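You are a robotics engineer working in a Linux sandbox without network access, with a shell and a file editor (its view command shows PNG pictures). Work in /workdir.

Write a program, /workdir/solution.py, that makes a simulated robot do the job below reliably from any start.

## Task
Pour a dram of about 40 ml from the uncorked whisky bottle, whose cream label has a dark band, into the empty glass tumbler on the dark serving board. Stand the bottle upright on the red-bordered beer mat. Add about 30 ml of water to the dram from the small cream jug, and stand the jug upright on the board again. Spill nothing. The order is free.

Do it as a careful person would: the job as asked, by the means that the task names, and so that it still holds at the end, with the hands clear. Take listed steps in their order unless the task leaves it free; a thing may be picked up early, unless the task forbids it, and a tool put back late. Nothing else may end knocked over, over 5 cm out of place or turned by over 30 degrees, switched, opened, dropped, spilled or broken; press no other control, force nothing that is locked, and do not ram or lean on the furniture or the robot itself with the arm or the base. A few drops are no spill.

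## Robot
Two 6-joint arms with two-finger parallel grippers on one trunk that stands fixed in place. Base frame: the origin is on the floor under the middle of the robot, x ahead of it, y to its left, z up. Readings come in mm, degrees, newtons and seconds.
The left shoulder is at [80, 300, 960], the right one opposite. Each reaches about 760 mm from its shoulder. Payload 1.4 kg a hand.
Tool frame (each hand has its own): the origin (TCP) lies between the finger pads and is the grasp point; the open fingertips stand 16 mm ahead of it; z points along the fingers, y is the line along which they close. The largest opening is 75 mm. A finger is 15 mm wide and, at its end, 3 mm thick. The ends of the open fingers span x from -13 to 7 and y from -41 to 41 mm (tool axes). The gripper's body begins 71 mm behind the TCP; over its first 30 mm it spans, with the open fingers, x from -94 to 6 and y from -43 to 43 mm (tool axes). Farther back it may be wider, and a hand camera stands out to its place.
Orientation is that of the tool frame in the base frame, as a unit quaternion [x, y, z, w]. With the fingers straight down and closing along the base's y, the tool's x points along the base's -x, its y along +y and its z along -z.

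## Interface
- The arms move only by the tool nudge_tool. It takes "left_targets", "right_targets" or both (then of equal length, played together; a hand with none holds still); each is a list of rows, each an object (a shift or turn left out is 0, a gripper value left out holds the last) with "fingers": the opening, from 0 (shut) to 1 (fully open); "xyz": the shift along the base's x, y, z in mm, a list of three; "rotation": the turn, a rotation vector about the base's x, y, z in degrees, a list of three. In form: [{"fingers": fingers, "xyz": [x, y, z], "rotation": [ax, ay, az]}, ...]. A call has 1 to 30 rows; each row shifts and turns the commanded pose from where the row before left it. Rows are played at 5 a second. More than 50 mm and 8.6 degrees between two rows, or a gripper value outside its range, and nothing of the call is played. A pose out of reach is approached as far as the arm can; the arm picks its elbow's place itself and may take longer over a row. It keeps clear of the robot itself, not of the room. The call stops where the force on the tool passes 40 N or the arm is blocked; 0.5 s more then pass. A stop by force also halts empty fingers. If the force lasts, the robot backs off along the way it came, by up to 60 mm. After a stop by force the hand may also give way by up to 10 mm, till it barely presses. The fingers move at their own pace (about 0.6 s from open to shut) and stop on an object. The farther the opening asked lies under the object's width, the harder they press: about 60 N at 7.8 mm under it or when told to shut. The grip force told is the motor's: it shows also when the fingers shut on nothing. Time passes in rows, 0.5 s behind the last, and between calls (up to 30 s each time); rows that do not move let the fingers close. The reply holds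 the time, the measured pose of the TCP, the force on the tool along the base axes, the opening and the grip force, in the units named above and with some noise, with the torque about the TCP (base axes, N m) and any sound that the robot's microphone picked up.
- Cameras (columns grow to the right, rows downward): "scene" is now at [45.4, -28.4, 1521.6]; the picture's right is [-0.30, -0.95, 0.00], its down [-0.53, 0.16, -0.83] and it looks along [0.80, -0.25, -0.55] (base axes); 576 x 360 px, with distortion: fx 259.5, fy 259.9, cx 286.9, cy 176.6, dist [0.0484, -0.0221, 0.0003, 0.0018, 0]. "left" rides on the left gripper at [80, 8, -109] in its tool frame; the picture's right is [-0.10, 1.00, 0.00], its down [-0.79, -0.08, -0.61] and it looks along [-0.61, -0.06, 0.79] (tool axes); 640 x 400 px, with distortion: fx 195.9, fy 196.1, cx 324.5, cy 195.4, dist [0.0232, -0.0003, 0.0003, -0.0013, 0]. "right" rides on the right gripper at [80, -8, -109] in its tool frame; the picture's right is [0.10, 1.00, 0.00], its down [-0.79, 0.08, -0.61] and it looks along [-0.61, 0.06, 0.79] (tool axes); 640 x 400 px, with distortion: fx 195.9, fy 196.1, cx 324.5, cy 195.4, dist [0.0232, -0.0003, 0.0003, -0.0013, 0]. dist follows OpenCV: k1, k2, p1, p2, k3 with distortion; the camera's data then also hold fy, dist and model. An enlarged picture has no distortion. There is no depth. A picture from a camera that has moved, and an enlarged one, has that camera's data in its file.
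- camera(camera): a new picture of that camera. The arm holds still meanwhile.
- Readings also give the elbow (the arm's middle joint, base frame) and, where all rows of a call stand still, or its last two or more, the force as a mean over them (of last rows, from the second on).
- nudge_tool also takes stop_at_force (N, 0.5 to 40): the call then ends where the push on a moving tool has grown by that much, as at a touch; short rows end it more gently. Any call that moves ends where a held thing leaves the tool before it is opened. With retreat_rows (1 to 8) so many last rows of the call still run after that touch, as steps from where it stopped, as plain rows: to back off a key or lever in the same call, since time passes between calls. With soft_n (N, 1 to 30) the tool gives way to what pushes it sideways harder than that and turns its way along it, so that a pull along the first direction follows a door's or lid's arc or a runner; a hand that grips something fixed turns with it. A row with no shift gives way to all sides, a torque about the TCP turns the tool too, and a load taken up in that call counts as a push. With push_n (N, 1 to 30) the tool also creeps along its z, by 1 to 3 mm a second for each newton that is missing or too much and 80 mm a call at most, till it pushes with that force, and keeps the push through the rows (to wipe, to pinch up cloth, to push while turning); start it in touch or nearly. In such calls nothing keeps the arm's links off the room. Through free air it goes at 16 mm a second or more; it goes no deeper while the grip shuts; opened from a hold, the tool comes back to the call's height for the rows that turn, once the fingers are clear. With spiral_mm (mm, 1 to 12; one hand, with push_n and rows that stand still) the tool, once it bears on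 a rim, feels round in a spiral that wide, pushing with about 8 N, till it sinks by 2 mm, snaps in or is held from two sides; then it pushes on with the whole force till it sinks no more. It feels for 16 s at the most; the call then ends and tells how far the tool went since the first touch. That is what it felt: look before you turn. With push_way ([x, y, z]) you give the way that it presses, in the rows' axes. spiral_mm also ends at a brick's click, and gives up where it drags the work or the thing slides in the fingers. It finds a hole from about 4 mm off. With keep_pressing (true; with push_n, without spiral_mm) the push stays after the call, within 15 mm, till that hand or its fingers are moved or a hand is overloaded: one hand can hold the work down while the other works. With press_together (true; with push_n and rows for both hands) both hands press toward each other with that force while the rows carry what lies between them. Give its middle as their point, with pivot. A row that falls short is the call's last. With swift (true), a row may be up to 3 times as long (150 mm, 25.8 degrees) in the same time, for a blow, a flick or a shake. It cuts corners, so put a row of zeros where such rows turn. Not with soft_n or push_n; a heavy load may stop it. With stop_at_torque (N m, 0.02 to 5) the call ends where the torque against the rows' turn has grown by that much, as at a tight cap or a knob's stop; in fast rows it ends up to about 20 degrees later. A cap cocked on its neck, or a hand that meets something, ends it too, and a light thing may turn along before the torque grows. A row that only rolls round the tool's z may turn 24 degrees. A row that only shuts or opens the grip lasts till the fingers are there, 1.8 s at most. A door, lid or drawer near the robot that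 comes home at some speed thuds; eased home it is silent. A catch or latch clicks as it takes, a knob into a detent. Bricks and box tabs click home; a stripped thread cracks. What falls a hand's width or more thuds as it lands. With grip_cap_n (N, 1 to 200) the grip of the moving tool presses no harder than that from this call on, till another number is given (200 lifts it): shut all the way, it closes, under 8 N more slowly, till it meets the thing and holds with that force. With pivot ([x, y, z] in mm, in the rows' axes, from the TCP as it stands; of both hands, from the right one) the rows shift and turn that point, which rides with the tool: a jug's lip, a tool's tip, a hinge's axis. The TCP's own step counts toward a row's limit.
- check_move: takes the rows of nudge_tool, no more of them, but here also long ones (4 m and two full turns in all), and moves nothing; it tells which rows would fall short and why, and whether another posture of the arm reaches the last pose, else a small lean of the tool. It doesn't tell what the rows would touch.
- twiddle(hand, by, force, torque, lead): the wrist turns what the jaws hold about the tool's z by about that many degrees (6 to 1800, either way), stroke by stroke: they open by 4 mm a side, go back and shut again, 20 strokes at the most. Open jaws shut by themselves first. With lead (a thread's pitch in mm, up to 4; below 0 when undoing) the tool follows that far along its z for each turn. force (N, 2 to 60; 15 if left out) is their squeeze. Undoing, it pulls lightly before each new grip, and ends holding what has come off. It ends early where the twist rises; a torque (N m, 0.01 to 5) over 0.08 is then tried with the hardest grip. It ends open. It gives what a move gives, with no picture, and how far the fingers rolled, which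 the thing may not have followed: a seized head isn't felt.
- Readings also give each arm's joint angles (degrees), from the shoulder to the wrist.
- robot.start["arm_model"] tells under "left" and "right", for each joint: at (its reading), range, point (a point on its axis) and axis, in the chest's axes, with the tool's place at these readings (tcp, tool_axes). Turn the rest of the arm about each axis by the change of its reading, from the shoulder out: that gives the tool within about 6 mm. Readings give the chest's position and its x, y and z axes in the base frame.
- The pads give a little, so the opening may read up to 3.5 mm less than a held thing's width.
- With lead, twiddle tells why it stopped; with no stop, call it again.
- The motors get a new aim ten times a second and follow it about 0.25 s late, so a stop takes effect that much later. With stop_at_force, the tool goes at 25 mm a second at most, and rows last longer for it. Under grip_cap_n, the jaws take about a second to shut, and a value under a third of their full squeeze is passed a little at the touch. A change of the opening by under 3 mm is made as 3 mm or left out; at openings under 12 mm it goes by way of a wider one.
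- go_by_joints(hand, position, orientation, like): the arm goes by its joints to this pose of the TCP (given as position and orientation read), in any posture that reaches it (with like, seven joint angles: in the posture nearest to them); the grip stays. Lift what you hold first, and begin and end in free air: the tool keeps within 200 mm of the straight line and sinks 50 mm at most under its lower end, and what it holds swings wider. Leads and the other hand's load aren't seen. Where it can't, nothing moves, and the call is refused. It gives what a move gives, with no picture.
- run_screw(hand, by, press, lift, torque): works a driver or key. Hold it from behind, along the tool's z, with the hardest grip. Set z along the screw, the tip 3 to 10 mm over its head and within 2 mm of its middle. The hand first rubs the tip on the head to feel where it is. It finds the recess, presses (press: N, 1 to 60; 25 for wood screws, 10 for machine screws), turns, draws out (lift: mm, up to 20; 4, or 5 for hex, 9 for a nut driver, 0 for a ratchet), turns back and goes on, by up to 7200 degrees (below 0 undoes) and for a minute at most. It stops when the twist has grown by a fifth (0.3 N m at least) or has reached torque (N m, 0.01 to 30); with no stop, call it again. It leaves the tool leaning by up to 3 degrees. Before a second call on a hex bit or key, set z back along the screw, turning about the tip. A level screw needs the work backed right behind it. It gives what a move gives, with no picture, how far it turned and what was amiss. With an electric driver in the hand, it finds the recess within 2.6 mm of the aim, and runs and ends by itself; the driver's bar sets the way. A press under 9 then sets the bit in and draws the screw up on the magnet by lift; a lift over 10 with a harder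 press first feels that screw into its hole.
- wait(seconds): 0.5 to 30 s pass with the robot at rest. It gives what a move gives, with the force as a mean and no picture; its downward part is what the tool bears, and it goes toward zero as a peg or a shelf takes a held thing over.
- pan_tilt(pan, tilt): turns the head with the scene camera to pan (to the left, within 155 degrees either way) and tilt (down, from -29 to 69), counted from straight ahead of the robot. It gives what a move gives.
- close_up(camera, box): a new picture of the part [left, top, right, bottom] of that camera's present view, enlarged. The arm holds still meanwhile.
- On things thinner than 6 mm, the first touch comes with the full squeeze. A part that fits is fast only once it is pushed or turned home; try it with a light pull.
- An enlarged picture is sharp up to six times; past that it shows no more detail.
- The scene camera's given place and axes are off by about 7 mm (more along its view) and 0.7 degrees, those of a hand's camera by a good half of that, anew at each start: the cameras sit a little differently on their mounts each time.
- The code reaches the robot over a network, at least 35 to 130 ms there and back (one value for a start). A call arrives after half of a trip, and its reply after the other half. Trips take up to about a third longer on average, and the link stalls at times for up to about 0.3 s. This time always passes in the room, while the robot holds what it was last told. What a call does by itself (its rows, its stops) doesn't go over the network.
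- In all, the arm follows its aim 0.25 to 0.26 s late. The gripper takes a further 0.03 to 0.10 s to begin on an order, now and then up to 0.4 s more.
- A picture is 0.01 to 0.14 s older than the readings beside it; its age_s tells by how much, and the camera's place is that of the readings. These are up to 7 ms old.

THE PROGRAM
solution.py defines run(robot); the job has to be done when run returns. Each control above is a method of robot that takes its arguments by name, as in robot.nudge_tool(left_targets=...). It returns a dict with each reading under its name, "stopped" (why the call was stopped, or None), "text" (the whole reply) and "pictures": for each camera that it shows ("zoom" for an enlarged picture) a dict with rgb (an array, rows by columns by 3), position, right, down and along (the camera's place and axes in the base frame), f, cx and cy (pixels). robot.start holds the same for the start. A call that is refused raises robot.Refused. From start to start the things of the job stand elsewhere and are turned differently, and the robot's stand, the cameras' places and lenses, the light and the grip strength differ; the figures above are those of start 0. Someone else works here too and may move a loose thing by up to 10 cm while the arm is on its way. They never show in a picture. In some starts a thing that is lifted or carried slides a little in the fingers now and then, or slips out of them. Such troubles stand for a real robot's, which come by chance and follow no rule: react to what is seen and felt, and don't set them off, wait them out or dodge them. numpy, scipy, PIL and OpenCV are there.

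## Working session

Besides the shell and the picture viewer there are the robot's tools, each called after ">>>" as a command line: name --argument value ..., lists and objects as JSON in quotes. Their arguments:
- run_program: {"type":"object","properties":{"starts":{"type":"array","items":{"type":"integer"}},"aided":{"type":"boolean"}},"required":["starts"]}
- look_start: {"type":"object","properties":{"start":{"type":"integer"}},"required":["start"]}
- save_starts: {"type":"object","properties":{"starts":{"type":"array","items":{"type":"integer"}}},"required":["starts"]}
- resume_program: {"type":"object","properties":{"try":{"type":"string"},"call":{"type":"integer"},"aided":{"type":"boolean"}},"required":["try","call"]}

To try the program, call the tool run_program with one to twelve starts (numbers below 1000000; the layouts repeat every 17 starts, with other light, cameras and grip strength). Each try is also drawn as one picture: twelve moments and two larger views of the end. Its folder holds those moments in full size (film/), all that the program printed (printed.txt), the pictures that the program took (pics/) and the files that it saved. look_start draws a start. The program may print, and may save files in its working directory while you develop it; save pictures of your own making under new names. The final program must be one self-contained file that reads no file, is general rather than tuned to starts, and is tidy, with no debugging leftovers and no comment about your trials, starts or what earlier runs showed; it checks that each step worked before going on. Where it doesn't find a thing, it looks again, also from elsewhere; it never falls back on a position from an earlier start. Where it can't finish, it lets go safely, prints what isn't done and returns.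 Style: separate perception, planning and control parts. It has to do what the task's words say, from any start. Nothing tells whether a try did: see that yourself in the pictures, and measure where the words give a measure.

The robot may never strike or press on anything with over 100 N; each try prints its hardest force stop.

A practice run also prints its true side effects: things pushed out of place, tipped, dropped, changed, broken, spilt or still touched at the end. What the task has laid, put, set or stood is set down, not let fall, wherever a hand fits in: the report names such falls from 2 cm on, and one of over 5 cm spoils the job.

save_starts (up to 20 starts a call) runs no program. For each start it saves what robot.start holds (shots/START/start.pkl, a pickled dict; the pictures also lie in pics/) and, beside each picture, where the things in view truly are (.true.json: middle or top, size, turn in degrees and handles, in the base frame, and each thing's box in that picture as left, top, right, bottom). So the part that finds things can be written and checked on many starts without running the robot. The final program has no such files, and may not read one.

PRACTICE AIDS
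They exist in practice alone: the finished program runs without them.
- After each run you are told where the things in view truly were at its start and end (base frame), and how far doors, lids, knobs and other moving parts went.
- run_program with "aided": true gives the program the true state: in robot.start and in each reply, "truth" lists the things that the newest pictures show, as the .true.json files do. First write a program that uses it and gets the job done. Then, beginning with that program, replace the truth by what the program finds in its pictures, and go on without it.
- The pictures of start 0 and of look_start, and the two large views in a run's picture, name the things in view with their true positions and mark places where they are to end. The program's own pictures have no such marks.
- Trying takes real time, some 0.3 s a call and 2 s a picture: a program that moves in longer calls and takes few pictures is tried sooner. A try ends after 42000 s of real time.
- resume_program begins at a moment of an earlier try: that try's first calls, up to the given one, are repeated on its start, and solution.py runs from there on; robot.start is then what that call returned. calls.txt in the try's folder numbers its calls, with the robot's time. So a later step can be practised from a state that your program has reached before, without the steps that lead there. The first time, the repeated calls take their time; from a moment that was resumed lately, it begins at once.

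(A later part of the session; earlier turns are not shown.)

>>> run_program --starts '[51,52,54,56,58,60,61,62,63,64,65,67]'

```text
start 51: the program ran to its end; ended at 449 s after 424 calls; force stops 0; side effects: none; picture: runs/020_start51/film.png
truly, at the start (base frame, mm): 
truly, at the end (base frame, mm): whisky bottle middle [681.0, 163.0, 1042.0], turned -16.0 degrees; medium tumbler middle [563.0, -149.0, 975.0], turned -11.0 degrees; beer mat middle [685.0, 162.0, 904.0], turned -155.0 degrees; water jug middle [558.0, -250.0, 974.0], turned 128.0 degrees; glass jar middle [536.0, -387.0, 1006.0], turned -95.0 degrees; cork stopper middle [589.0, 253.0, 919.0], turned -95.0 degrees; serving board middle [596.0, -264.0, 917.0], turned -95.0 degrees; dasher top middle [652.0, -205.0, 1034.0], turned -95.0 degrees; dasher bottle middle [652.0, -205.0, 978.0], turned -95.0 degrees
truly, parts that move: top bar drawer slides from 0 (shut) to 415 (open) mm: 0 at the start, 0 to 0 on the way, 0 at the end
The tumbler holds 38 ml after pouring from the bottle.
The tumbler holds 69 ml after pouring from the jug.
The dram is poured and watered; the bottle and the jug are put away.

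start 52: the program ran to its end; ended at 358 s after 400 calls; force stops 0; side effects: none; picture: runs/020_start52/film.png
truly, at the start (base frame, mm): 
truly, at the end (base frame, mm): whisky bottle middle [702.0, 110.0, 1042.0], turned 136.0 degrees; medium tumbler middle [596.0, -145.0, 975.0], turned -126.0 degrees; beer mat middle [709.0, 111.0, 904.0], turned 144.0 degrees; water jug middle [556.0, -256.0, 974.0], turned -98.0 degrees; serving board top [615.0, -278.0, 931.0], turned -97.0 degrees; glass jar middle [550.0, -398.0, 1006.0], turned -97.0 degrees; serving board middle [615.0, -278.0, 917.0], turned -97.0 degrees; cork stopper middle [627.0, 239.0, 919.0], turned -97.0 degrees; dasher top middle [672.0, -221.0, 1034.0], turned -97.0 degrees; dasher bottle middle [672.0, -221.0, 978.0], turned -97.0 degrees
truly, parts that move: top bar drawer slides from 0 (shut) to 415 (open) mm: 0 at the start, 0 to 0 on the way, 0 at the end
The tumbler holds 42 ml after pouring from the bottle.
The tumbler holds 68 ml after pouring from the jug.
The dram is poured and watered; the bottle and the jug are put away.

start 54: the program ran to its end; ended at 464 s after 502 calls; force stops 0; side effects: none; picture: runs/020_start54/film.png
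truly, at the start (base frame, mm): 
truly, at the end (base frame, mm): whisky bottle middle [703.0, 141.0, 1042.0], turned 158.0 degrees; medium tumbler middle [644.0, -167.0, 975.0], turned 176.0 degrees; beer mat middle [703.0, 138.0, 904.0], turned -177.0 degrees; water jug middle [531.0, -304.0, 974.0], turned -137.0 degrees; serving board top [588.0, -301.0, 931.0], turned -97.0 degrees; glass jar middle [523.0, -421.0, 1006.0], turned -97.0 degrees; serving board middle [588.0, -301.0, 917.0], turned -97.0 degrees; cork stopper middle [600.0, 217.0, 919.0], turned -97.0 degrees; dasher top middle [645.0, -244.0, 1034.0], turned -97.0 degrees; dasher bottle middle [645.0, -244.0, 978.0], turned -97.0 degrees
truly, parts that move: top bar drawer slides from 0 (shut) to 415 (open) mm: 0 at the start, 0 to 0 on the way, 0 at the end
The tumbler holds 42 ml after pouring from the bottle.
The tumbler holds 65 ml after pouring from the jug.
The dram is poured and watered; the bottle and the jug are put away.

start 56: the program ran to its end; ended at 457 s after 480 calls; force stops 0; side effects: spilled 6 ml or g; something was spilt; picture: runs/020_start56/film.png
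truly, at the start (base frame, mm): 
truly, at the end (base frame, mm): whisky bottle middle [562.0, 217.0, 1042.0], turned 38.0 degrees; medium tumbler middle [614.0, -23.0, 975.0], turned 160.0 degrees; beer mat middle [563.0, 214.0, 904.0], turned -1.0 degrees; water jug middle [594.0, -149.0, 974.0], turned -120.0 degrees; serving board top [659.0, -167.0, 931.0], turned -90.0 degrees; glass jar middle [609.0, -294.0, 1006.0], turned -90.0 degrees; cork stopper middle [608.0, 348.0, 919.0], turned -90.0 degrees; serving board middle [659.0, -167.0, 917.0], turned -90.0 degrees
truly, parts that move: top bar drawer slides from 0 (shut) to 415 (open) mm: 0 at the start, 0 to 0 on the way, 0 at the end
The tumbler holds 41 ml after pouring from the bottle.
The tumbler holds 69 ml after pouring from the jug.
The dram is poured and watered; the bottle and the jug are put away.

start 58: the program ran to its end; ended at 383 s after 407 calls; force stops 0; side effects: none; picture: runs/020_start58/film.png
truly, at the start (base frame, mm): 
truly, at the end (base frame, mm): 
truly, parts that move: top bar drawer slides from 0 (shut) to 415 (open) mm: 0 at the start, 0 to 0 on the way, 0 at the end
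The tumbler holds 40 ml after pouring from the bottle.
The tumbler holds 70 ml after pouring from the jug.
The dram is poured and watered; the bottle and the jug are put away.

start 60: the program ran to its end; ended at 542 s after 561 calls; force stops 0; side effects: none; picture: runs/020_start60/film.png
truly, at the start (base frame, mm): whisky bottle middle [505.0, 135.0, 1040.0], turned 164.0 degrees; medium tumbler middle [572.0, 8.0, 975.0], turned 166.0 degrees; beer mat middle [645.0, 279.0, 904.0], turned -36.0 degrees; water jug middle [538.0, -122.0, 974.0], turned -86.0 degrees; serving board top [604.0, -134.0, 931.0], turned -86.0 degrees; glass jar middle [563.0, -264.0, 1006.0], turned -86.0 degrees; serving board middle [604.0, -134.0, 917.0], turned -86.0 degrees; top bar drawer middle [658.0, 531.0, 752.0], slid to 0.0 (shut 0.0, open 415.0); pint glass middle [711.0, 160.0, 713.0], turned -86.0 degrees; dasher bottle middle [650.0, -68.0, 978.0], turned -86.0 degrees; pint glass middle [717.0, 53.0, 713.0], turned -56.0 degrees; second bar drawer middle [658.0, 531.0, 615.0], slid to 0.0 (shut 0.0, open 415.0); dasher top middle [650.0, -68.0, 1034.0], turned -86.0 degrees
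truly, at the end (base frame, mm): whisky bottle middle [641.0, 276.0, 1042.0], turned 167.0 degrees; medium tumbler middle [539.0, 0.0, 975.0], turned 168.0 degrees; beer mat middle [645.0, 279.0, 904.0], turned -36.0 degrees; water jug middle [539.0, -119.0, 974.0], turned -113.0 degrees; serving board top [604.0, -134.0, 931.0], turned -86.0 degrees; cork stopper middle [520.0, 377.0, 919.0], turned -86.0 degrees; glass jar middle [563.0, -264.0, 1006.0], turned -86.0 degrees; serving board middle [604.0, -134.0, 917.0], turned -86.0 degrees
truly, parts that move: top bar drawer slides from 0 (shut) to 415 (open) mm: 0 at the start, 0 to 0 on the way, 0 at the end; second bar drawer slides from 0 (shut) to 415 (open) mm: 0 at the start, 0 to 0 on the way, 0 at the end
 28   37.6 STOPPED stopped in row 7 (left hand): the held thing left the tool; the commanded pose is now the measured one
28 Looking again, as the bottle slipped out of the fingers.
The tumbler holds 40 ml after pouring from the bottle.
The tumbler holds 68 ml after pouring from the jug.
The dram is poured and watered; the bottle and the jug are put away.

start 61: the program ran to its end; ended at 386 s after 472 calls; force stops 0; side effects: none; picture: runs/020_start61/film.png
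truly, at the start (base frame, mm): 
truly, at the end (base frame, mm): whisky bottle middle [758.0, 107.0, 1042.0], turned 135.0 degrees; medium tumbler middle [615.0, -113.0, 975.0], turned -30.0 degrees; beer mat middle [761.0, 103.0, 904.0], turned 14.0 degrees; water jug middle [576.0, -273.0, 974.0], turned -138.0 degrees; serving board top [627.0, -266.0, 931.0], turned -96.0 degrees; glass jar middle [563.0, -386.0, 1006.0], turned -96.0 degrees; serving board middle [627.0, -266.0, 917.0], turned -96.0 degrees; cork stopper middle [635.0, 252.0, 919.0], turned -96.0 degrees; dasher top middle [684.0, -209.0, 1034.0], turned -96.0 degrees; dasher bottle middle [684.0, -209.0, 978.0], turned -96.0 degrees
truly, parts that move: top bar drawer slides from 0 (shut) to 415 (open) mm: 0 at the start, 0 to 0 on the way, 0 at the end
 28   38.0 STOPPED stopped in row 6 (left hand): the held thing left the tool; the commanded pose is now the measured one
28 Looking again, as the bottle slipped out of the fingers.
The tumbler holds 39 ml after pouring from the bottle.
The tumbler holds 69 ml after pouring from the jug.
The dram is poured and watered; the bottle and the jug are put away.

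start 62: the program ran to its end; ended at 861 s after 691 calls; force stops 1, the hardest at 40 N; side effects: spilled 7 ml or g; something was spilt; picture: runs/020_start62/film.png
truly, at the start (base frame, mm): 
truly, at the end (base frame, mm): whisky bottle middle [551.0, 282.0, 1042.0], turned -112.0 degrees; medium tumbler middle [595.0, 20.0, 975.0], turned -166.0 degrees; beer mat middle [554.0, 282.0, 904.0], turned -26.0 degrees; water jug middle [597.0, -112.0, 974.0], turned -169.0 degrees; serving board top [673.0, -125.0, 931.0], turned -83.0 degrees; cork stopper middle [565.0, 381.0, 919.0], turned -83.0 degrees; glass jar middle [638.0, -257.0, 1006.0], turned -83.0 degrees
truly, parts that move: top bar drawer slides from 0 (shut) to 415 (open) mm: 0 at the start, 0 to 0 on the way, 0 at the end
 39   47.5 STOPPED stopped in row 5 (left hand): the held thing left the tool; the commanded pose is now the measured one
39 Looking again, as the bottle slipped out of the fingers.
The tumbler holds 38 ml after pouring from the bottle.
286 Looking again, as the left hand does not get to its aim.
342  422.6 STOPPED stopped in row 4 (right hand): the held thing left the tool; the commanded pose is now the measured one
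342 Looking again, as the jug slipped out of the fingers.
The tumbler holds 69 ml after pouring from the jug.
683  847.3 STOPPED stopped in row 3 (left hand): the force on the tool passed its limit at 40 N (the readings are from after the 
683 Looking again, as the left hand was stopped in row 3 (left hand): the force on the tool passed its limit at 40 N (the readings are from after the stop).
The dram is poured and watered; the bottle and the jug are put away.

start 63: the program ran to its end; ended at 674 s after 617 calls; force stops 0; side effects: none; picture: runs/020_start63/film.png
truly, at the start (base frame, mm): whisky bottle middle [532.0, 109.0, 1040.0], turned -105.0 degrees; medium tumbler middle [679.0, -30.0, 975.0], turned -2.0 degrees; beer mat middle [641.0, 142.0, 904.0], turned 105.0 degrees; water jug middle [563.0, -63.0, 974.0], turned -72.0 degrees; serving board top [610.0, -177.0, 931.0], turned -86.0 degrees; glass jar middle [569.0, -307.0, 1006.0], turned -86.0 degrees; serving board middle [610.0, -177.0, 917.0], turned -86.0 degrees; top bar drawer middle [661.0, 488.0, 752.0], slid to 0.0 (shut 0.0, open 415.0); pint glass middle [716.0, 117.0, 713.0], turned -86.0 degrees; dasher bottle middle [655.0, -111.0, 978.0], turned -86.0 degrees; second bar drawer middle [661.0, 488.0, 615.0], slid to 0.0 (shut 0.0, open 415.0); dasher top middle [655.0, -111.0, 1034.0], turned -86.0 degrees
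truly, at the end (base frame, mm): whisky bottle middle [643.0, 143.0, 1042.0], turned -96.0 degrees; medium tumbler middle [683.0, -24.0, 975.0], turned 5.0 degrees; beer mat middle [641.0, 142.0, 904.0], turned 105.0 degrees; water jug middle [545.0, -165.0, 974.0], turned -112.0 degrees; serving board top [610.0, -177.0, 931.0], turned -86.0 degrees; cork stopper middle [523.0, 333.0, 919.0], turned -86.0 degrees; glass jar middle [569.0, -307.0, 1006.0], turned -86.0 degrees; serving board middle [610.0, -177.0, 917.0], turned -86.0 degrees; dasher top middle [655.0, -111.0, 1034.0], turned -86.0 degrees
truly, parts that move: top bar drawer slides from 0 (shut) to 415 (open) mm: 0 at the start, 0 to 0 on the way, 0 at the end; second bar drawer slides from 0 (shut) to 415 (open) mm: 0 at the start, 0 to 0 on the way, 0 at the end
The tumbler holds 40 ml after pouring from the bottle.
The tumbler holds 70 ml after pouring from the jug.
The dram is poured and watered; the bottle and the jug are put away.

start 64: the program ran to its end; ended at 406 s after 448 calls; force stops 0; side effects: spilled 7 ml or g; something was spilt; picture: runs/020_start64/film.png
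truly, at the start (base frame, mm): 
truly, at the end (base frame, mm): whisky bottle middle [637.0, 212.0, 1042.0], turned -68.0 degrees; medium tumbler middle [573.0, 15.0, 975.0], turned 98.0 degrees; beer mat middle [640.0, 211.0, 904.0], turned 156.0 degrees; water jug middle [546.0, -95.0, 974.0], turned -115.0 degrees; serving board top [616.0, -106.0, 931.0], turned -85.0 degrees; cork stopper middle [522.0, 403.0, 919.0], turned -85.0 degrees; glass jar middle [577.0, -236.0, 1006.0], turned -85.0 degrees; serving board middle [616.0, -106.0, 917.0], turned -85.0 degrees
The tumbler holds 44 ml after pouring from the bottle.
The tumbler holds 70 ml after pouring from the jug.
The dram is poured and watered; the bottle and the jug are put away.

start 65: the program ran to its end; ended at 523 s after 547 calls; force stops 0; side effects: none; picture: runs/020_start65/film.png
truly, at the start (base frame, mm): 
truly, at the end (base frame, mm): whisky bottle middle [715.0, 293.0, 1042.0], turned 70.0 degrees; medium tumbler middle [696.0, -14.0, 975.0], turned 88.0 degrees; beer mat middle [715.0, 293.0, 904.0], turned 49.0 degrees; water jug middle [619.0, -180.0, 974.0], turned -126.0 degrees; serving board top [686.0, -161.0, 931.0], turned -85.0 degrees; cork stopper middle [593.0, 349.0, 919.0], turned -85.0 degrees; glass jar middle [646.0, -291.0, 1006.0], turned -85.0 degrees
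truly, parts that move: top bar drawer slides from 0 (shut) to 415 (open) mm: 0 at the start, 0 to 0 on the way, 0 at the end
The tumbler holds 42 ml after pouring from the bottle.
The tumbler holds 66 ml after pouring from the jug.
The dram is poured and watered; the bottle and the jug are put away.

start 67: the program ran to its end; ended at 638 s after 584 calls; force stops 0; side effects: none; picture: runs/020_start67/film.png
truly, at the start (base frame, mm): 
truly, at the end (base frame, mm): whisky bottle middle [600.0, 262.0, 1042.0], turned 67.0 degrees; medium tumbler middle [570.0, -17.0, 975.0], turned -9.0 degrees; beer mat middle [604.0, 261.0, 904.0], turned -57.0 degrees; water jug middle [561.0, -145.0, 974.0], turned 123.0 degrees; serving board top [629.0, -154.0, 931.0], turned -87.0 degrees; cork stopper middle [554.0, 358.0, 919.0], turned -87.0 degrees; glass jar middle [585.0, -283.0, 1006.0], turned -87.0 degrees; serving board middle [629.0, -154.0, 917.0], turned -87.0 degrees
truly, parts that move: top bar drawer slides from 0 (shut) to 415 (open) mm: 0 at the start, 0 to 0 on the way, 0 at the end
The tumbler holds 40 ml after pouring from the bottle.
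The tumbler holds 71 ml after pouring from the jug.
The dram is poured and watered; the bottle and the jug are put away.
```

```bash
cd /workdir; ls; ls runs | tail -30; wc -l src/*.py; cat mk.sh
```

```text
dev
mk.sh
pics
runs
shots
solution.py
src
start0
010_start22
010_start5
011_start5
012_start2
013_start5
014_start2
014_start4
014_start5
015_start1
015_start4
015_start9
016_start4
017_start4
018_start4
019_start19
019_start23
019_start25
019_start29
020_start51
020_start52
020_start54
020_start56
020_start58
020_start60
020_start61
020_start62
020_start63
020_start64
020_start65
020_start67
  142 src/a0_head.py
   67 src/a1_arm.py
  137 src/b_shapes.py
  228 src/c2_world.py
  231 src/c_view.py
  101 src/d2_gauge.py
  192 src/d_eyes.py
  402 src/e_plan.py
  200 src/f_control.py
  199 src/g_job.py
 1899 total
#!/bin/bash
cd /workdir; cat src/*.py > solution.py; [ "$1" = final ] || cat dev/debug.py >> solution.py; python3 -c "import solution"
```

```bash
cd /workdir; cat src/a0_head.py src/e_plan.py
```

```text
"""Pour a dram of whisky, stand the bottle on the beer mat and add water from the jug.

Lengths are in mm, angles in degrees, volumes in ml. A pose is a 4 x 4 matrix.
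The parts, in order: geometry, perception, planning, control and the job itself.
"""
from copy import copy
from dataclasses import dataclass, field
from functools import cache, partial
from itertools import product
from operator import itemgetter

import cv2
import numpy as np
from scipy.ndimage import maximum_filter1d
from scipy.spatial.distance import cdist
from scipy.spatial.transform import Rotation

DRAM_ML = 40.0
WATER_ML = 30.0

COUNTER_Z = 903.0
BOARD_SIZE = (220.0, 365.0, 28.0)
BOARD_Z = COUNTER_Z + BOARD_SIZE[2]
MAT_SIZE = (94.0, 94.0, 2.0)


class Trouble(Exception):
    """A step cannot be done or did not work."""


# ======================================================================================
# Geometry
# ======================================================================================

UP = np.array([0.0, 0.0, 1.0])


def length(v):
    return np.linalg.norm(v, axis=-1)


def unit(v):
    v = np.asarray(v, float)
    return v / np.maximum(length(v), 1e-9)[..., None]


def wrap(angle):
    return (angle + 180.0) % 360.0 - 180.0


def bearing(v):
    return np.degrees(np.arctan2(v[..., 1], v[..., 0]))


def compass(angle):
    """The level unit vector with this bearing."""
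    a = np.radians(angle)
    return np.stack([np.cos(a), np.sin(a), np.zeros_like(a)], -1)


def turn(vector):
    """Rotation matrices of rotation vectors."""
    angle = np.radians(length(vector))[..., None, None]
    cross = np.cross(np.eye(3), unit(vector)[..., None, :])
    return np.eye(3) + np.sin(angle) * cross + (1 - np.cos(angle)) * (cross @ cross)


def turn_of(matrix):
    """Rotation vectors of rotation matrices or poses."""
    m = np.asarray(matrix)[..., :3, :3]
    return Rotation.from_matrix(m.reshape(-1, 3, 3)).as_rotvec(degrees=True).reshape(m.shape[:-1])


def pose(place=(0, 0, 0), axes=np.eye(3)):
    place, axes = np.asarray(place, float), np.asarray(axes, float)
    out = np.zeros(np.broadcast_shapes(place.shape[:-1], axes.shape[:-2]) + (4, 4))
    out[..., :3, :3], out[..., :3, 3], out[..., 3, 3] = axes, place, 1.0
    return out


def place_of(p):
    return p[..., :3, 3]


def axes_of(p):
    return p[..., :3, :3]


def standing(place, yaw=0.0):
    return pose(place, turn(np.multiply.outer(yaw, UP)))


def tipping(angle):
    """Rotation matrices that tip the x axis down by these angles."""
    return turn(np.multiply.outer(angle, (0, 1, 0)))


def yaw_of(p):
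    return bearing(p[..., :3, 0])


def lean_of(p):
    return np.degrees(np.arccos(np.clip(p[..., 2, 2], -1, 1)))


def shifted(p, by):
    return pose(by) @ p


def inverse(p):
    return np.linalg.inv(p)


def carry(p, points):
    """Points (n x 3, or one) given in the frame of p, in the frame that p is given in."""
    points = np.asarray(points, float)
    if points.ndim == 1:
        return axes_of(p) @ points + place_of(p)
    return points @ np.swapaxes(axes_of(p), -1, -2) + place_of(p)[..., None, :]


def nudged(p, step, about):
    """p shifted by step[:3] and turned by step[3:] about a point."""
    spin = turn(step[..., 3:])
    return pose(about - spin @ about + step[..., :3], spin) @ p


def gap(a, b):
    """The shift and the turn that lead from pose a to pose b, as six numbers."""
    spin = axes_of(b) @ np.swapaxes(axes_of(a), -1, -2)
    return np.concatenate([place_of(b) - place_of(a), turn_of(spin)], -1)


def line(a, b, mm, degrees, eased=False):
    """Poses on the straight way from a (left out) to b, no farther apart than given."""
    d = gap(a, b)
    steps = max(length(d[:3]) / mm, length(d[3:]) / degrees)
    count = int(1.5 * steps + 1.8 if eased else steps + 1)
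    t = np.arange(1, count + 1)[:, None] / count
    return nudged(a, (3 * t ** 2 - 2 * t ** 3 if eased else t) * d, place_of(a))


# ======================================================================================
# Planning
# ======================================================================================

OTHER = {"left": "right", "right": "left"}
OPEN = 75.0
STAND_OFF = 85.0        # from where a hand goes in to grip
LIFT = 25.0             # how far a vessel is raised before it is carried off
LEEWAY = 38.0           # how far from its place the tumbler may be left
YAW_STEP = 7.2          # between the grips, and between the stands, that are tried
REGRIP_COST = 0.8


def grips_of(swings, holds, depth):
    """Poses of a vessel in the hand: its lip's bearing from the hand's, and (pitch, height)."""
    return np.array([inverse(hand_pose(height * UP, -swing, pitch) @ pose(depth * UP))
                     for swing in swings for pitch, height in holds])


@dataclass(frozen=True, eq=False)
class Vessel:
    name: str
    sides: tuple                # the hands that may take it
    grips: np.ndarray
    width: tuple                # the openings that a good grip can have
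    weight: float               # a first guess, in newtons
    lip: tuple = None
    lip_short: float = 0.0      # how far before the tumbler's middle the lip is held
    rim_gap: float = 0.0        # that is kept from the tumbler
    first_tilt: float = 0.0     # at which nothing runs out yet
    last_tilt: float = 0.0
    tilt_step: float = 0.0
    skews: tuple = (0,)         # how far beside its lip's own way it may be tilted


WHISKY = Vessel("bottle", ("left",), grips_of([-90], [(4, 138)], 4), width=(58, 68), weight=5.5,
                lip=(11, 0, 274), lip_short=13, rim_gap=10,
                first_tilt=68, last_tilt=108, tilt_step=0.7)
WATER = Vessel("jug", ("right", "left"),
               grips_of(YAW_STEP * np.r_[-6:7, 17:34:2],
                        [(20, 66), (30, 67), (40, 68), (50, 69)], 1),
               width=(56, 70), weight=3.0, lip=(32, 0, 86), lip_short=10, rim_gap=7,
               first_tilt=30, last_tilt=72, tilt_step=1.2, skews=(0, -16, 16, -28, 28))
GLASS = Vessel("tumbler", ("left", "right"), grips_of([0], [(20, 70), (28, 64)], 2),
               width=(62, 71), weight=2.5)
VESSELS = {vessel.name: vessel for vessel in (WHISKY, WATER, GLASS)}


def shortfall(value, least, ample):
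    """A cost that is 0 from ample on, rises steeply towards least and is endless below that."""
    spare = np.clip((value - least) / (ample - least), 0, 1)
    return np.where(value < least, np.inf, 0.5 * (1 - spare) ** 2 / (spare + 0.15))


def posture_cost(hand, poses):
    joints = hand.joints_for(poses)
    return shortfall(joint_room(joints), 1, 20) + (joints[..., 4] / 150) ** 2


def backed_off(at, distance):
    return at @ pose(np.multiply.outer(distance, -UP))


def least(options):
    return min(cost for cost, _ in options)


def cheapest(options, what):
    """Of (cost, option) pairs, the option that costs least."""
    cost, option = min(options, key=itemgetter(0), default=(np.inf, None))
    if not np.isfinite(cost):
        raise Trouble(f"there is no free way to {what}")
    return option


class Pour:
    """A way of tilting a vessel with its lip over the tumbler, as low as it may be."""

    def __init__(self, vessel, grip, skew, heading, raised):
        self.vessel, self.grip = vessel, grip
        self.skew, self.heading, self.raised = skew, heading, raised
        self.tilts = np.linspace(vessel.first_tilt, vessel.last_tilt, 25)
        gripper = moved_balls(inverse(grip), gripper_balls(np.mean(vessel.width)))
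        balls = np.vstack([vessel_balls(vessel.name), gripper])
        balls = moved_balls(self._tilted(self.tilts), balls)
        outside = np.maximum(length(balls[..., :2]) - KINDS["tumbler"].radius, 0)
        room = (balls[..., 3] + vessel.rim_gap) ** 2 - outside ** 2
        over_board = balls[..., 3] + vessel.rim_gap - KINDS["tumbler"].height
        lowest = np.where(room > 0, np.sqrt(np.abs(room)), over_board)
        self.heights = (lowest - balls[..., 2]).max(1)

    def _tilted(self, tilt):
        lip = pose((-self.vessel.lip_short, 0, 0), tipping(tilt))
        return lip @ standing(np.negative(self.vessel.lip), self.skew)

    def hold(self, tumbler, tilt, grip=None):
        """The hand's pose at this tilt, with the planned grip or another."""
        height = KINDS["tumbler"].height + self.raised + np.interp(tilt, self.tilts, self.heights)
        return (standing(place_of(tumbler), self.heading)
                @ shifted(self._tilted(tilt), np.multiply.outer(height, UP))
                @ inverse(self.grip if grip is None else grip))


def best_pour(world, hand, vessel, grip, tumbler):
    """The cost of the best pour with this grip, and that pour."""
    if vessel is WATER and grip[2, 0] < 0:
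        return np.inf, None     # a spout that points at the hand would pour over the fingers
    obstacles = world.obstacles("left", "right", "tumbler", vessel.name)
    headings, options = np.arange(0, 360, 6.0), [(np.inf, None)]
    for skew in vessel.skews:
        pours = Pour(vessel, grip, skew, headings[:, None], 0.0)
        poses = pours.hold(tumbler, pours.tilts[::6])
        postures = posture_cost(hand, poses).max(1) + (skew / 40) ** 2
        able = postures < least(options)
        if not able.any():
            continue
        balls = hand.balls(poses[able], np.mean(vessel.width), vessel.name, grip)
        for raised in (0, 10, 20):
            room = obstacles.clearance(balls + (0, 0, raised, 0)).min(1)
            costs = (postures[able] + shortfall(room, 2, 30)
                     + ((pours.heights[8:].mean() + raised) / 50) ** 2)
            options.append((costs.min(), (skew, headings[able][costs.argmin()], raised)))
    cost, way = min(options, key=itemgetter(0))
    return cost, Pour(vessel, grip, *way) if np.isfinite(cost) else None


def pour_costs(world, vessel, tumbler):
    """The cost of pouring and of watching that, for each hand and grip."""
    costs = np.full((len(vessel.sides), len(vessel.grips)), np.inf)
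    later = world.supposing(tumbler=tumbler, jug=None)
    for row, side in zip(costs, vessel.sides):
        pours = [(*best_pour(world, world.hands[side], vessel, vessel.grips[g], tumbler), g)
                 for g in np.flatnonzero(np.isfinite(grip_costs(vessel)))]
        watching = {}       # alike for all pours to one side
        for cost, pour, g in sorted(pours, key=itemgetter(0)):
            if pour:
                way = pour.heading < 180
                if way not in watching:
                    watching[way] = best_watch(later, side, pour)[0]
                row[g] = cost + watching[way]
    return costs


def hold_costs(world, hand, name, stands, grips):
    """For each pose of a standing vessel and each grip, the cost of going in or out."""
    holds = (stands[:, None] @ inverse(grips)).reshape(-1, 4, 4)
    _, first, same = np.unique(holds[:, :3, 2:].round(2), True, True, axis=0)
    poses = backed_off(holds[first, None], np.linspace(0, STAND_OFF, 4))
    costs = np.maximum(posture_cost(hand, poses).max(-1),
                       posture_cost(hand, shifted(holds[first], LIFT * UP)))
    able = np.isfinite(costs)
    room = world.obstacles("left", "right", name).clearance(hand.balls(poses[able], OPEN))
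    costs[able] += shortfall(room.min(-1), 1, 20)
    return costs[same].reshape(len(stands), len(grips))


@cache
def grip_costs(vessel):
    """How near the fingers come to a handle or a spout in each grip."""
    ears = Obstacles(balls=[handle_and_spout()] if vessel is WATER else [])
    ways = backed_off(inverse(vessel.grips)[:, None], np.linspace(0, STAND_OFF, 18))
    return shortfall(ears.clearance(moved_balls(ways, gripper_balls(OPEN))).min(1), 1, 10)


def room_for(world, shift):
    """Balls on the hand and the tumbler at both ends of a shift, if there is one."""
    if shift is None:
        return None
    holds = np.array([shift.at, shift.move_to]) @ inverse(shift.grip)
    ways = backed_off(holds[:, None], np.array([0, STAND_OFF]))
    return world.hands[shift.side].balls(ways, OPEN, "tumbler", shift.grip).reshape(-1, 4)


def stand_costs(world, name, stands, kept_free=None):
    """How near a vessel would stand to other things, or to balls of room that is kept free."""
    neighbours = world.obstacles("left", "right", "furniture", name)
    if kept_free is not None:
        neighbours.balls.append(kept_free)
    return shortfall(neighbours.clearance(moved_balls(stands, vessel_balls(name))), 1, 30)


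def stands_at(places, yaw=0.0, step=YAW_STEP):
    return standing(np.reshape(places, (-1, 1, 3)), yaw + np.arange(0, 360, step)).reshape(-1, 4, 4)


def mat_stands(world):
    """Poses in which to stand the bottle: in the mat's middle, or a little nearer."""
    middle = carry(world.pose_of("mat"), MAT_SIZE[2] * UP)
    return stands_at([middle, middle - (8, 0, 0)], -100)


def board_stands(world, first=None):
    """Poses in which to stand the jug on the board, beginning with first if that is one."""
    places = grid_on(world.pose_of("board"), (-58, 40), (-128, 129), BOARD_Z, 32)
    stands = stands_at(places)
    on_board = first is not None and place_of(first)[2] > BOARD_Z - 1
    return np.vstack([first[None], stands]) if on_board else stands


@dataclass
class Take:
    vessel: Vessel
    side: str
    at: np.ndarray              # the vessel's pose; a round one is counted as turned to suit
    grip: np.ndarray
    move_to: np.ndarray = None  # where to stand it, if it is not taken for pouring


def take_costs(world, vessel, stands):
    """The cost of taking or standing a vessel, for each hand, pose and grip."""
    return grip_costs(vessel) + np.array([
        hold_costs(world, world.hands[side], vessel.name, stands, vessel.grips)
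        for side in vessel.sides])


def ways_round(vessel, at):
    """The poses that a standing vessel may be counted to have."""
    return at[None] if vessel is WATER else stands_at(place_of(at), step=4.0)


def best_take(world, vessel, onward=0.0):
    """The cost of taking a vessel where it stands, given each hand's and grip's onward cost."""
    stands = ways_round(vessel, world.pose_of(vessel.name))
    costs = take_costs(world, vessel, stands) + onward
    h, s, g = np.unravel_index(costs.argmin(), costs.shape)
    return costs.min(), Take(vessel, vessel.sides[h], stands[s], vessel.grips[g])


def best_shift(world, there):
    """The cost of moving the tumbler there without turning it, and how to take it."""
    here, there = (ways_round(GLASS, at) for at in (world.pose_of("tumbler"), there))
    costs = take_costs(world, GLASS, here) + take_costs(world, GLASS, there)
    h, s, g = np.unravel_index(costs.argmin(), costs.shape)
    return (costs.min() + REGRIP_COST + stand_costs(world, "tumbler", there[s]),
            Take(GLASS, GLASS.sides[h], here[s], GLASS.grips[g], there[s]))


def best_turn(world, pouring, kept_free, later=None):
    """The cost of standing the jug anew till it can be taken to pour, now or in a later world."""
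    at, stands = world.pose_of("jug"), board_stands(world)
    crowding = stand_costs(world, "jug", stands, kept_free)
    if crowding.min() > 0.2:
        return np.inf, None
    stands, crowding = stands[crowding <= 0.2], crowding[crowding <= 0.2]
    there = take_costs(world, WATER, stands)
    onward = ((take_costs(later, WATER, stands) if later else there) + pouring).min((0, 2))
    for _ in range(3):
        standing_it = there + (crowding + onward + REGRIP_COST)[:, None]
        onward = np.minimum(onward, (there + standing_it.min(1, keepdims=True)).min((0, 2)))
    costs = take_costs(world, WATER, at[None]) + standing_it
    moves = length(gap(at, stands))
    costs += np.where(moves < 12, np.inf, moves / 2000)[:, None]
    h, s, g = np.unravel_index(costs.argmin(), costs.shape)
    return costs.min(), Take(WATER, WATER.sides[h], at, WATER.grips[g], stands[s])


def nearer_stands(world):
    """Poses on the front half of the board, or close by, to which the tumbler may be moved."""
    board, edge = world.pose_of("board"), np.multiply(BOARD_SIZE, (0.5, 0.5, 1)) - (42, 42, 0)
    close = place_of(world.pose_of("tumbler")) + (LEEWAY - 5) * compass(np.arange(120, 241, 30.0))
    close = carry(board, np.clip(carry(inverse(board), close), -edge, edge))
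    return pose([*close, *grid_on(board, (-edge[0], 5), (-edge[1], edge[1]), BOARD_Z, 35)])


def plan_serving(world, vessel):
    """What to take next: the vessel to pour from it, or what has to stand otherwise first."""
    tumbler = world.pose_of("tumbler")
    cleared = world.supposing(jug=None) if vessel is WATER else world
    prospects = [(0.0, 0, None)]
    for stand in nearer_stands(world):
        trips = 1 if length(gap(tumbler, stand)[:3]) < LEEWAY else 2
        cost, shift = best_shift(cleared, stand)
        prospects.append((trips * cost, trips, shift))
    options = [(np.inf, None)]
    for shifting, trips, shift in sorted(prospects, key=itemgetter(0)):
        if shifting + 0.5 >= least(options):
            break
        stand = shift.move_to if shift else tumbler
        pouring = pour_costs(world, vessel, stand)[:, None]
        later = world.supposing(tumbler=stand)
        cost, take = best_take(later, vessel, pouring)
        first, take = best_shift(world, stand) if shift else (0.0, take)
        options.append((trips * first + cost, take))
        hope = shifting + (pouring + grip_costs(vessel)).min() + REGRIP_COST + 0.2
        if vessel is WATER and hope < least(options):
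            cost, take = best_turn(world, pouring, room_for(world, shift), shift and later)
            options.append((shifting + cost, take))
    return cheapest(options, f"bring the {vessel.name} to the tumbler")


def plan_return(world, vessel, stands):
    """How to take a vessel that is only to be stood elsewhere."""
    option = best_shift(world, stands[0]) if vessel is GLASS else best_take(world, vessel)
    return cheapest([option], f"put the {vessel.name} away")


def plan_stand(world, hand, stands, kept_free=None):
    """In which of these poses to stand what a hand holds; the first is the likeliest."""
    costs = (hold_costs(world, hand, hand.held, stands, hand.grip[None])[:, 0]
             + stand_costs(world, hand.held, stands, kept_free)
             + length(gap(stands[0], stands)) / 500)
    return cheapest(zip(costs, stands), f"stand the {hand.held}")


def best_watch(world, side, pour):
    """The cost of the best pose from which the other hand sees the level, and that pose."""
    worker, hand = world.hands[side], world.hands[OTHER[side]]
    tumbler = place_of(world.pose_of("tumbler"))
    around, distance, rise, swerve = np.transpose(list(product(
        range(90, 271, 6), (260, 310, 360), (14, 18), (-20, 0, 20))))
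    eyes = tumbler + 25 * UP + distance[:, None] * (compass(around)
                                                    + np.outer(np.tan(np.radians(rise)), UP))
    poses = hand_pose(eyes, around + 180 + swerve, 8 + rise) @ pose(-place_of(hand.mount))
    costs = ((distance / 800) ** 2 + (swerve / 100) ** 2 + (rise / 30) ** 2 - 0.3
             + sum(length(eyes - poor) < 90 for poor in world.poor_views)
             + posture_cost(hand, poses) + shortfall(place_of(poses)[:, 0], 280, 360))
    name, width = pour.vessel.name, np.mean(pour.vessel.width)
    pouring = worker.balls(pour.hold(pose(tumbler), pour.tilts[::6]), width, name, pour.grip)
    obstacles = world.obstacles("left", "right", name)
    screens = world.obstacles("left", "right", name, "tumbler", "furniture")
    for found in (obstacles, screens):
        found.balls.append(pouring.reshape(-1, 4))
    obstacles.balls.append(worker.balls(worker.pose))
    able = np.isfinite(costs)
    costs[able] += shortfall(obstacles.clearance(hand.balls(poses[able])), 12, 60)
    wall = tumbler + np.vstack([ring(27, z, step=15)[:, :3] for z in (10, 42)])
    options = [(np.inf, None)]
    for cost, at in sorted(zip(costs, poses), key=itemgetter(0)):
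        if cost < least(options):
            sight = screens.sight_gap(place_of(at @ hand.mount), wall).min()
            options.append((cost + shortfall(sight, 2, 25), at))
    return min(options, key=itemgetter(0))


def plan_pour(world, hand):
    """The pour for what a hand holds, and the pose to watch it from; None for what can't be."""
    pour = best_pour(world, hand, VESSELS[hand.held], hand.grip, world.pose_of("tumbler"))[1]
    return pour, best_watch(world, hand.side, pour)[1] if pour else None


def plan_view(world):
    """How to take the jug out of the way, if it would hide the level of the whisky."""
    left, right = world.hands["left"], world.hands["right"]
    tumbler = world.pose_of("tumbler")
    pour = best_pour(world, left, WHISKY, WHISKY.grips[0], tumbler)[1]
    if not pour or "jug" not in world.things or best_watch(world, "left", pour)[0] < 1.2:
        return None
    at = best_watch(world.supposing(jug=None), "left", pour)[1]
    if at is None:
        return None
    sight = np.linspace(carry(tumbler, 20 * UP), place_of(at @ right.mount), 12)
    return best_turn(world, 0.0, np.c_[sight, np.full(12, 35)])[1]


def detours(start, goal):
    """Lists of corners to try between two poses: plain ones first, then ones at random."""
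    for rise, front in product((None, 0, 40, 80, 130), (2000, 500, 420, 350)):
        corners = np.array([start, goal])
        corners[:, 0, 3] = np.minimum(corners[:, 0, 3], front)
        if rise is not None:
            corners[:, 2, 3] = corners[:, 2, 3].max() + rise
        yield from (corners, corners[1:], corners[:1])
    random = np.random.default_rng(1)
    for steps in random.uniform((-170, -110, 0, 0, 0, -25), (40, 110, 130, 0, 0, 25), (900, 2, 6)):
        yield [nudged(end, step, place_of(end)) for end, step in zip((start, goal), steps)]


def plan_route(world, side, goal):
    """Corner poses of a free way to the goal."""
    hand = world.hands[side]
    start, obstacles = hand.pose, world.obstacles(side, hand.held)
    ends = np.array([start, goal])
    room_at_ends = obstacles.clearance(hand.balls(ends))
    least_joint_room = min(3, joint_room(hand.joints_for(ends)).min() - 1)
    options = [(np.inf, None)]
    for tried, corners in enumerate(detours(start, goal)):
        if tried >= 60 and least(options) < 0.5 + tried / 1000:
            break
        route = [start, *corners, goal]
        poses = np.vstack([line(a, b, 20, 8) for a, b in zip(route, route[1:])])
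        if joint_room(hand.joints_for(poses)).min() >= least_joint_room:
            from_ends = length(place_of(poses)[:, None] - place_of(ends))
            wanted = np.minimum((room_at_ends + 0.3 * from_ends).min(1), 35)
            spare = (obstacles.clearance(hand.balls(poses)) - wanted) / np.maximum(wanted, 10)
            options.append((shortfall(spare.min(), -0.65, 0) + len(poses) / 100, route[1:]))
    return cheapest(options, f"move the {side} hand")


def lookout_pose(hand):
    """A pose from which a hand's camera sees the counter from another side."""
    return hand_pose((380, 130 * np.sign(hand.chain.root[1]), 1130), 0, 50)


def park_pose(hand):
    """A pose out of the head camera's view, with any load upright."""
    side = np.sign(hand.chain.root[1])
    if not hand.held:
        return hand_pose((300, 360 * side, 1080), -20 * side, 55)
    heading = bearing(inverse(hand.grip)[:3, 2])
    return standing((410, 400 * side, 1010), 10 * side - heading) @ inverse(hand.grip)
```

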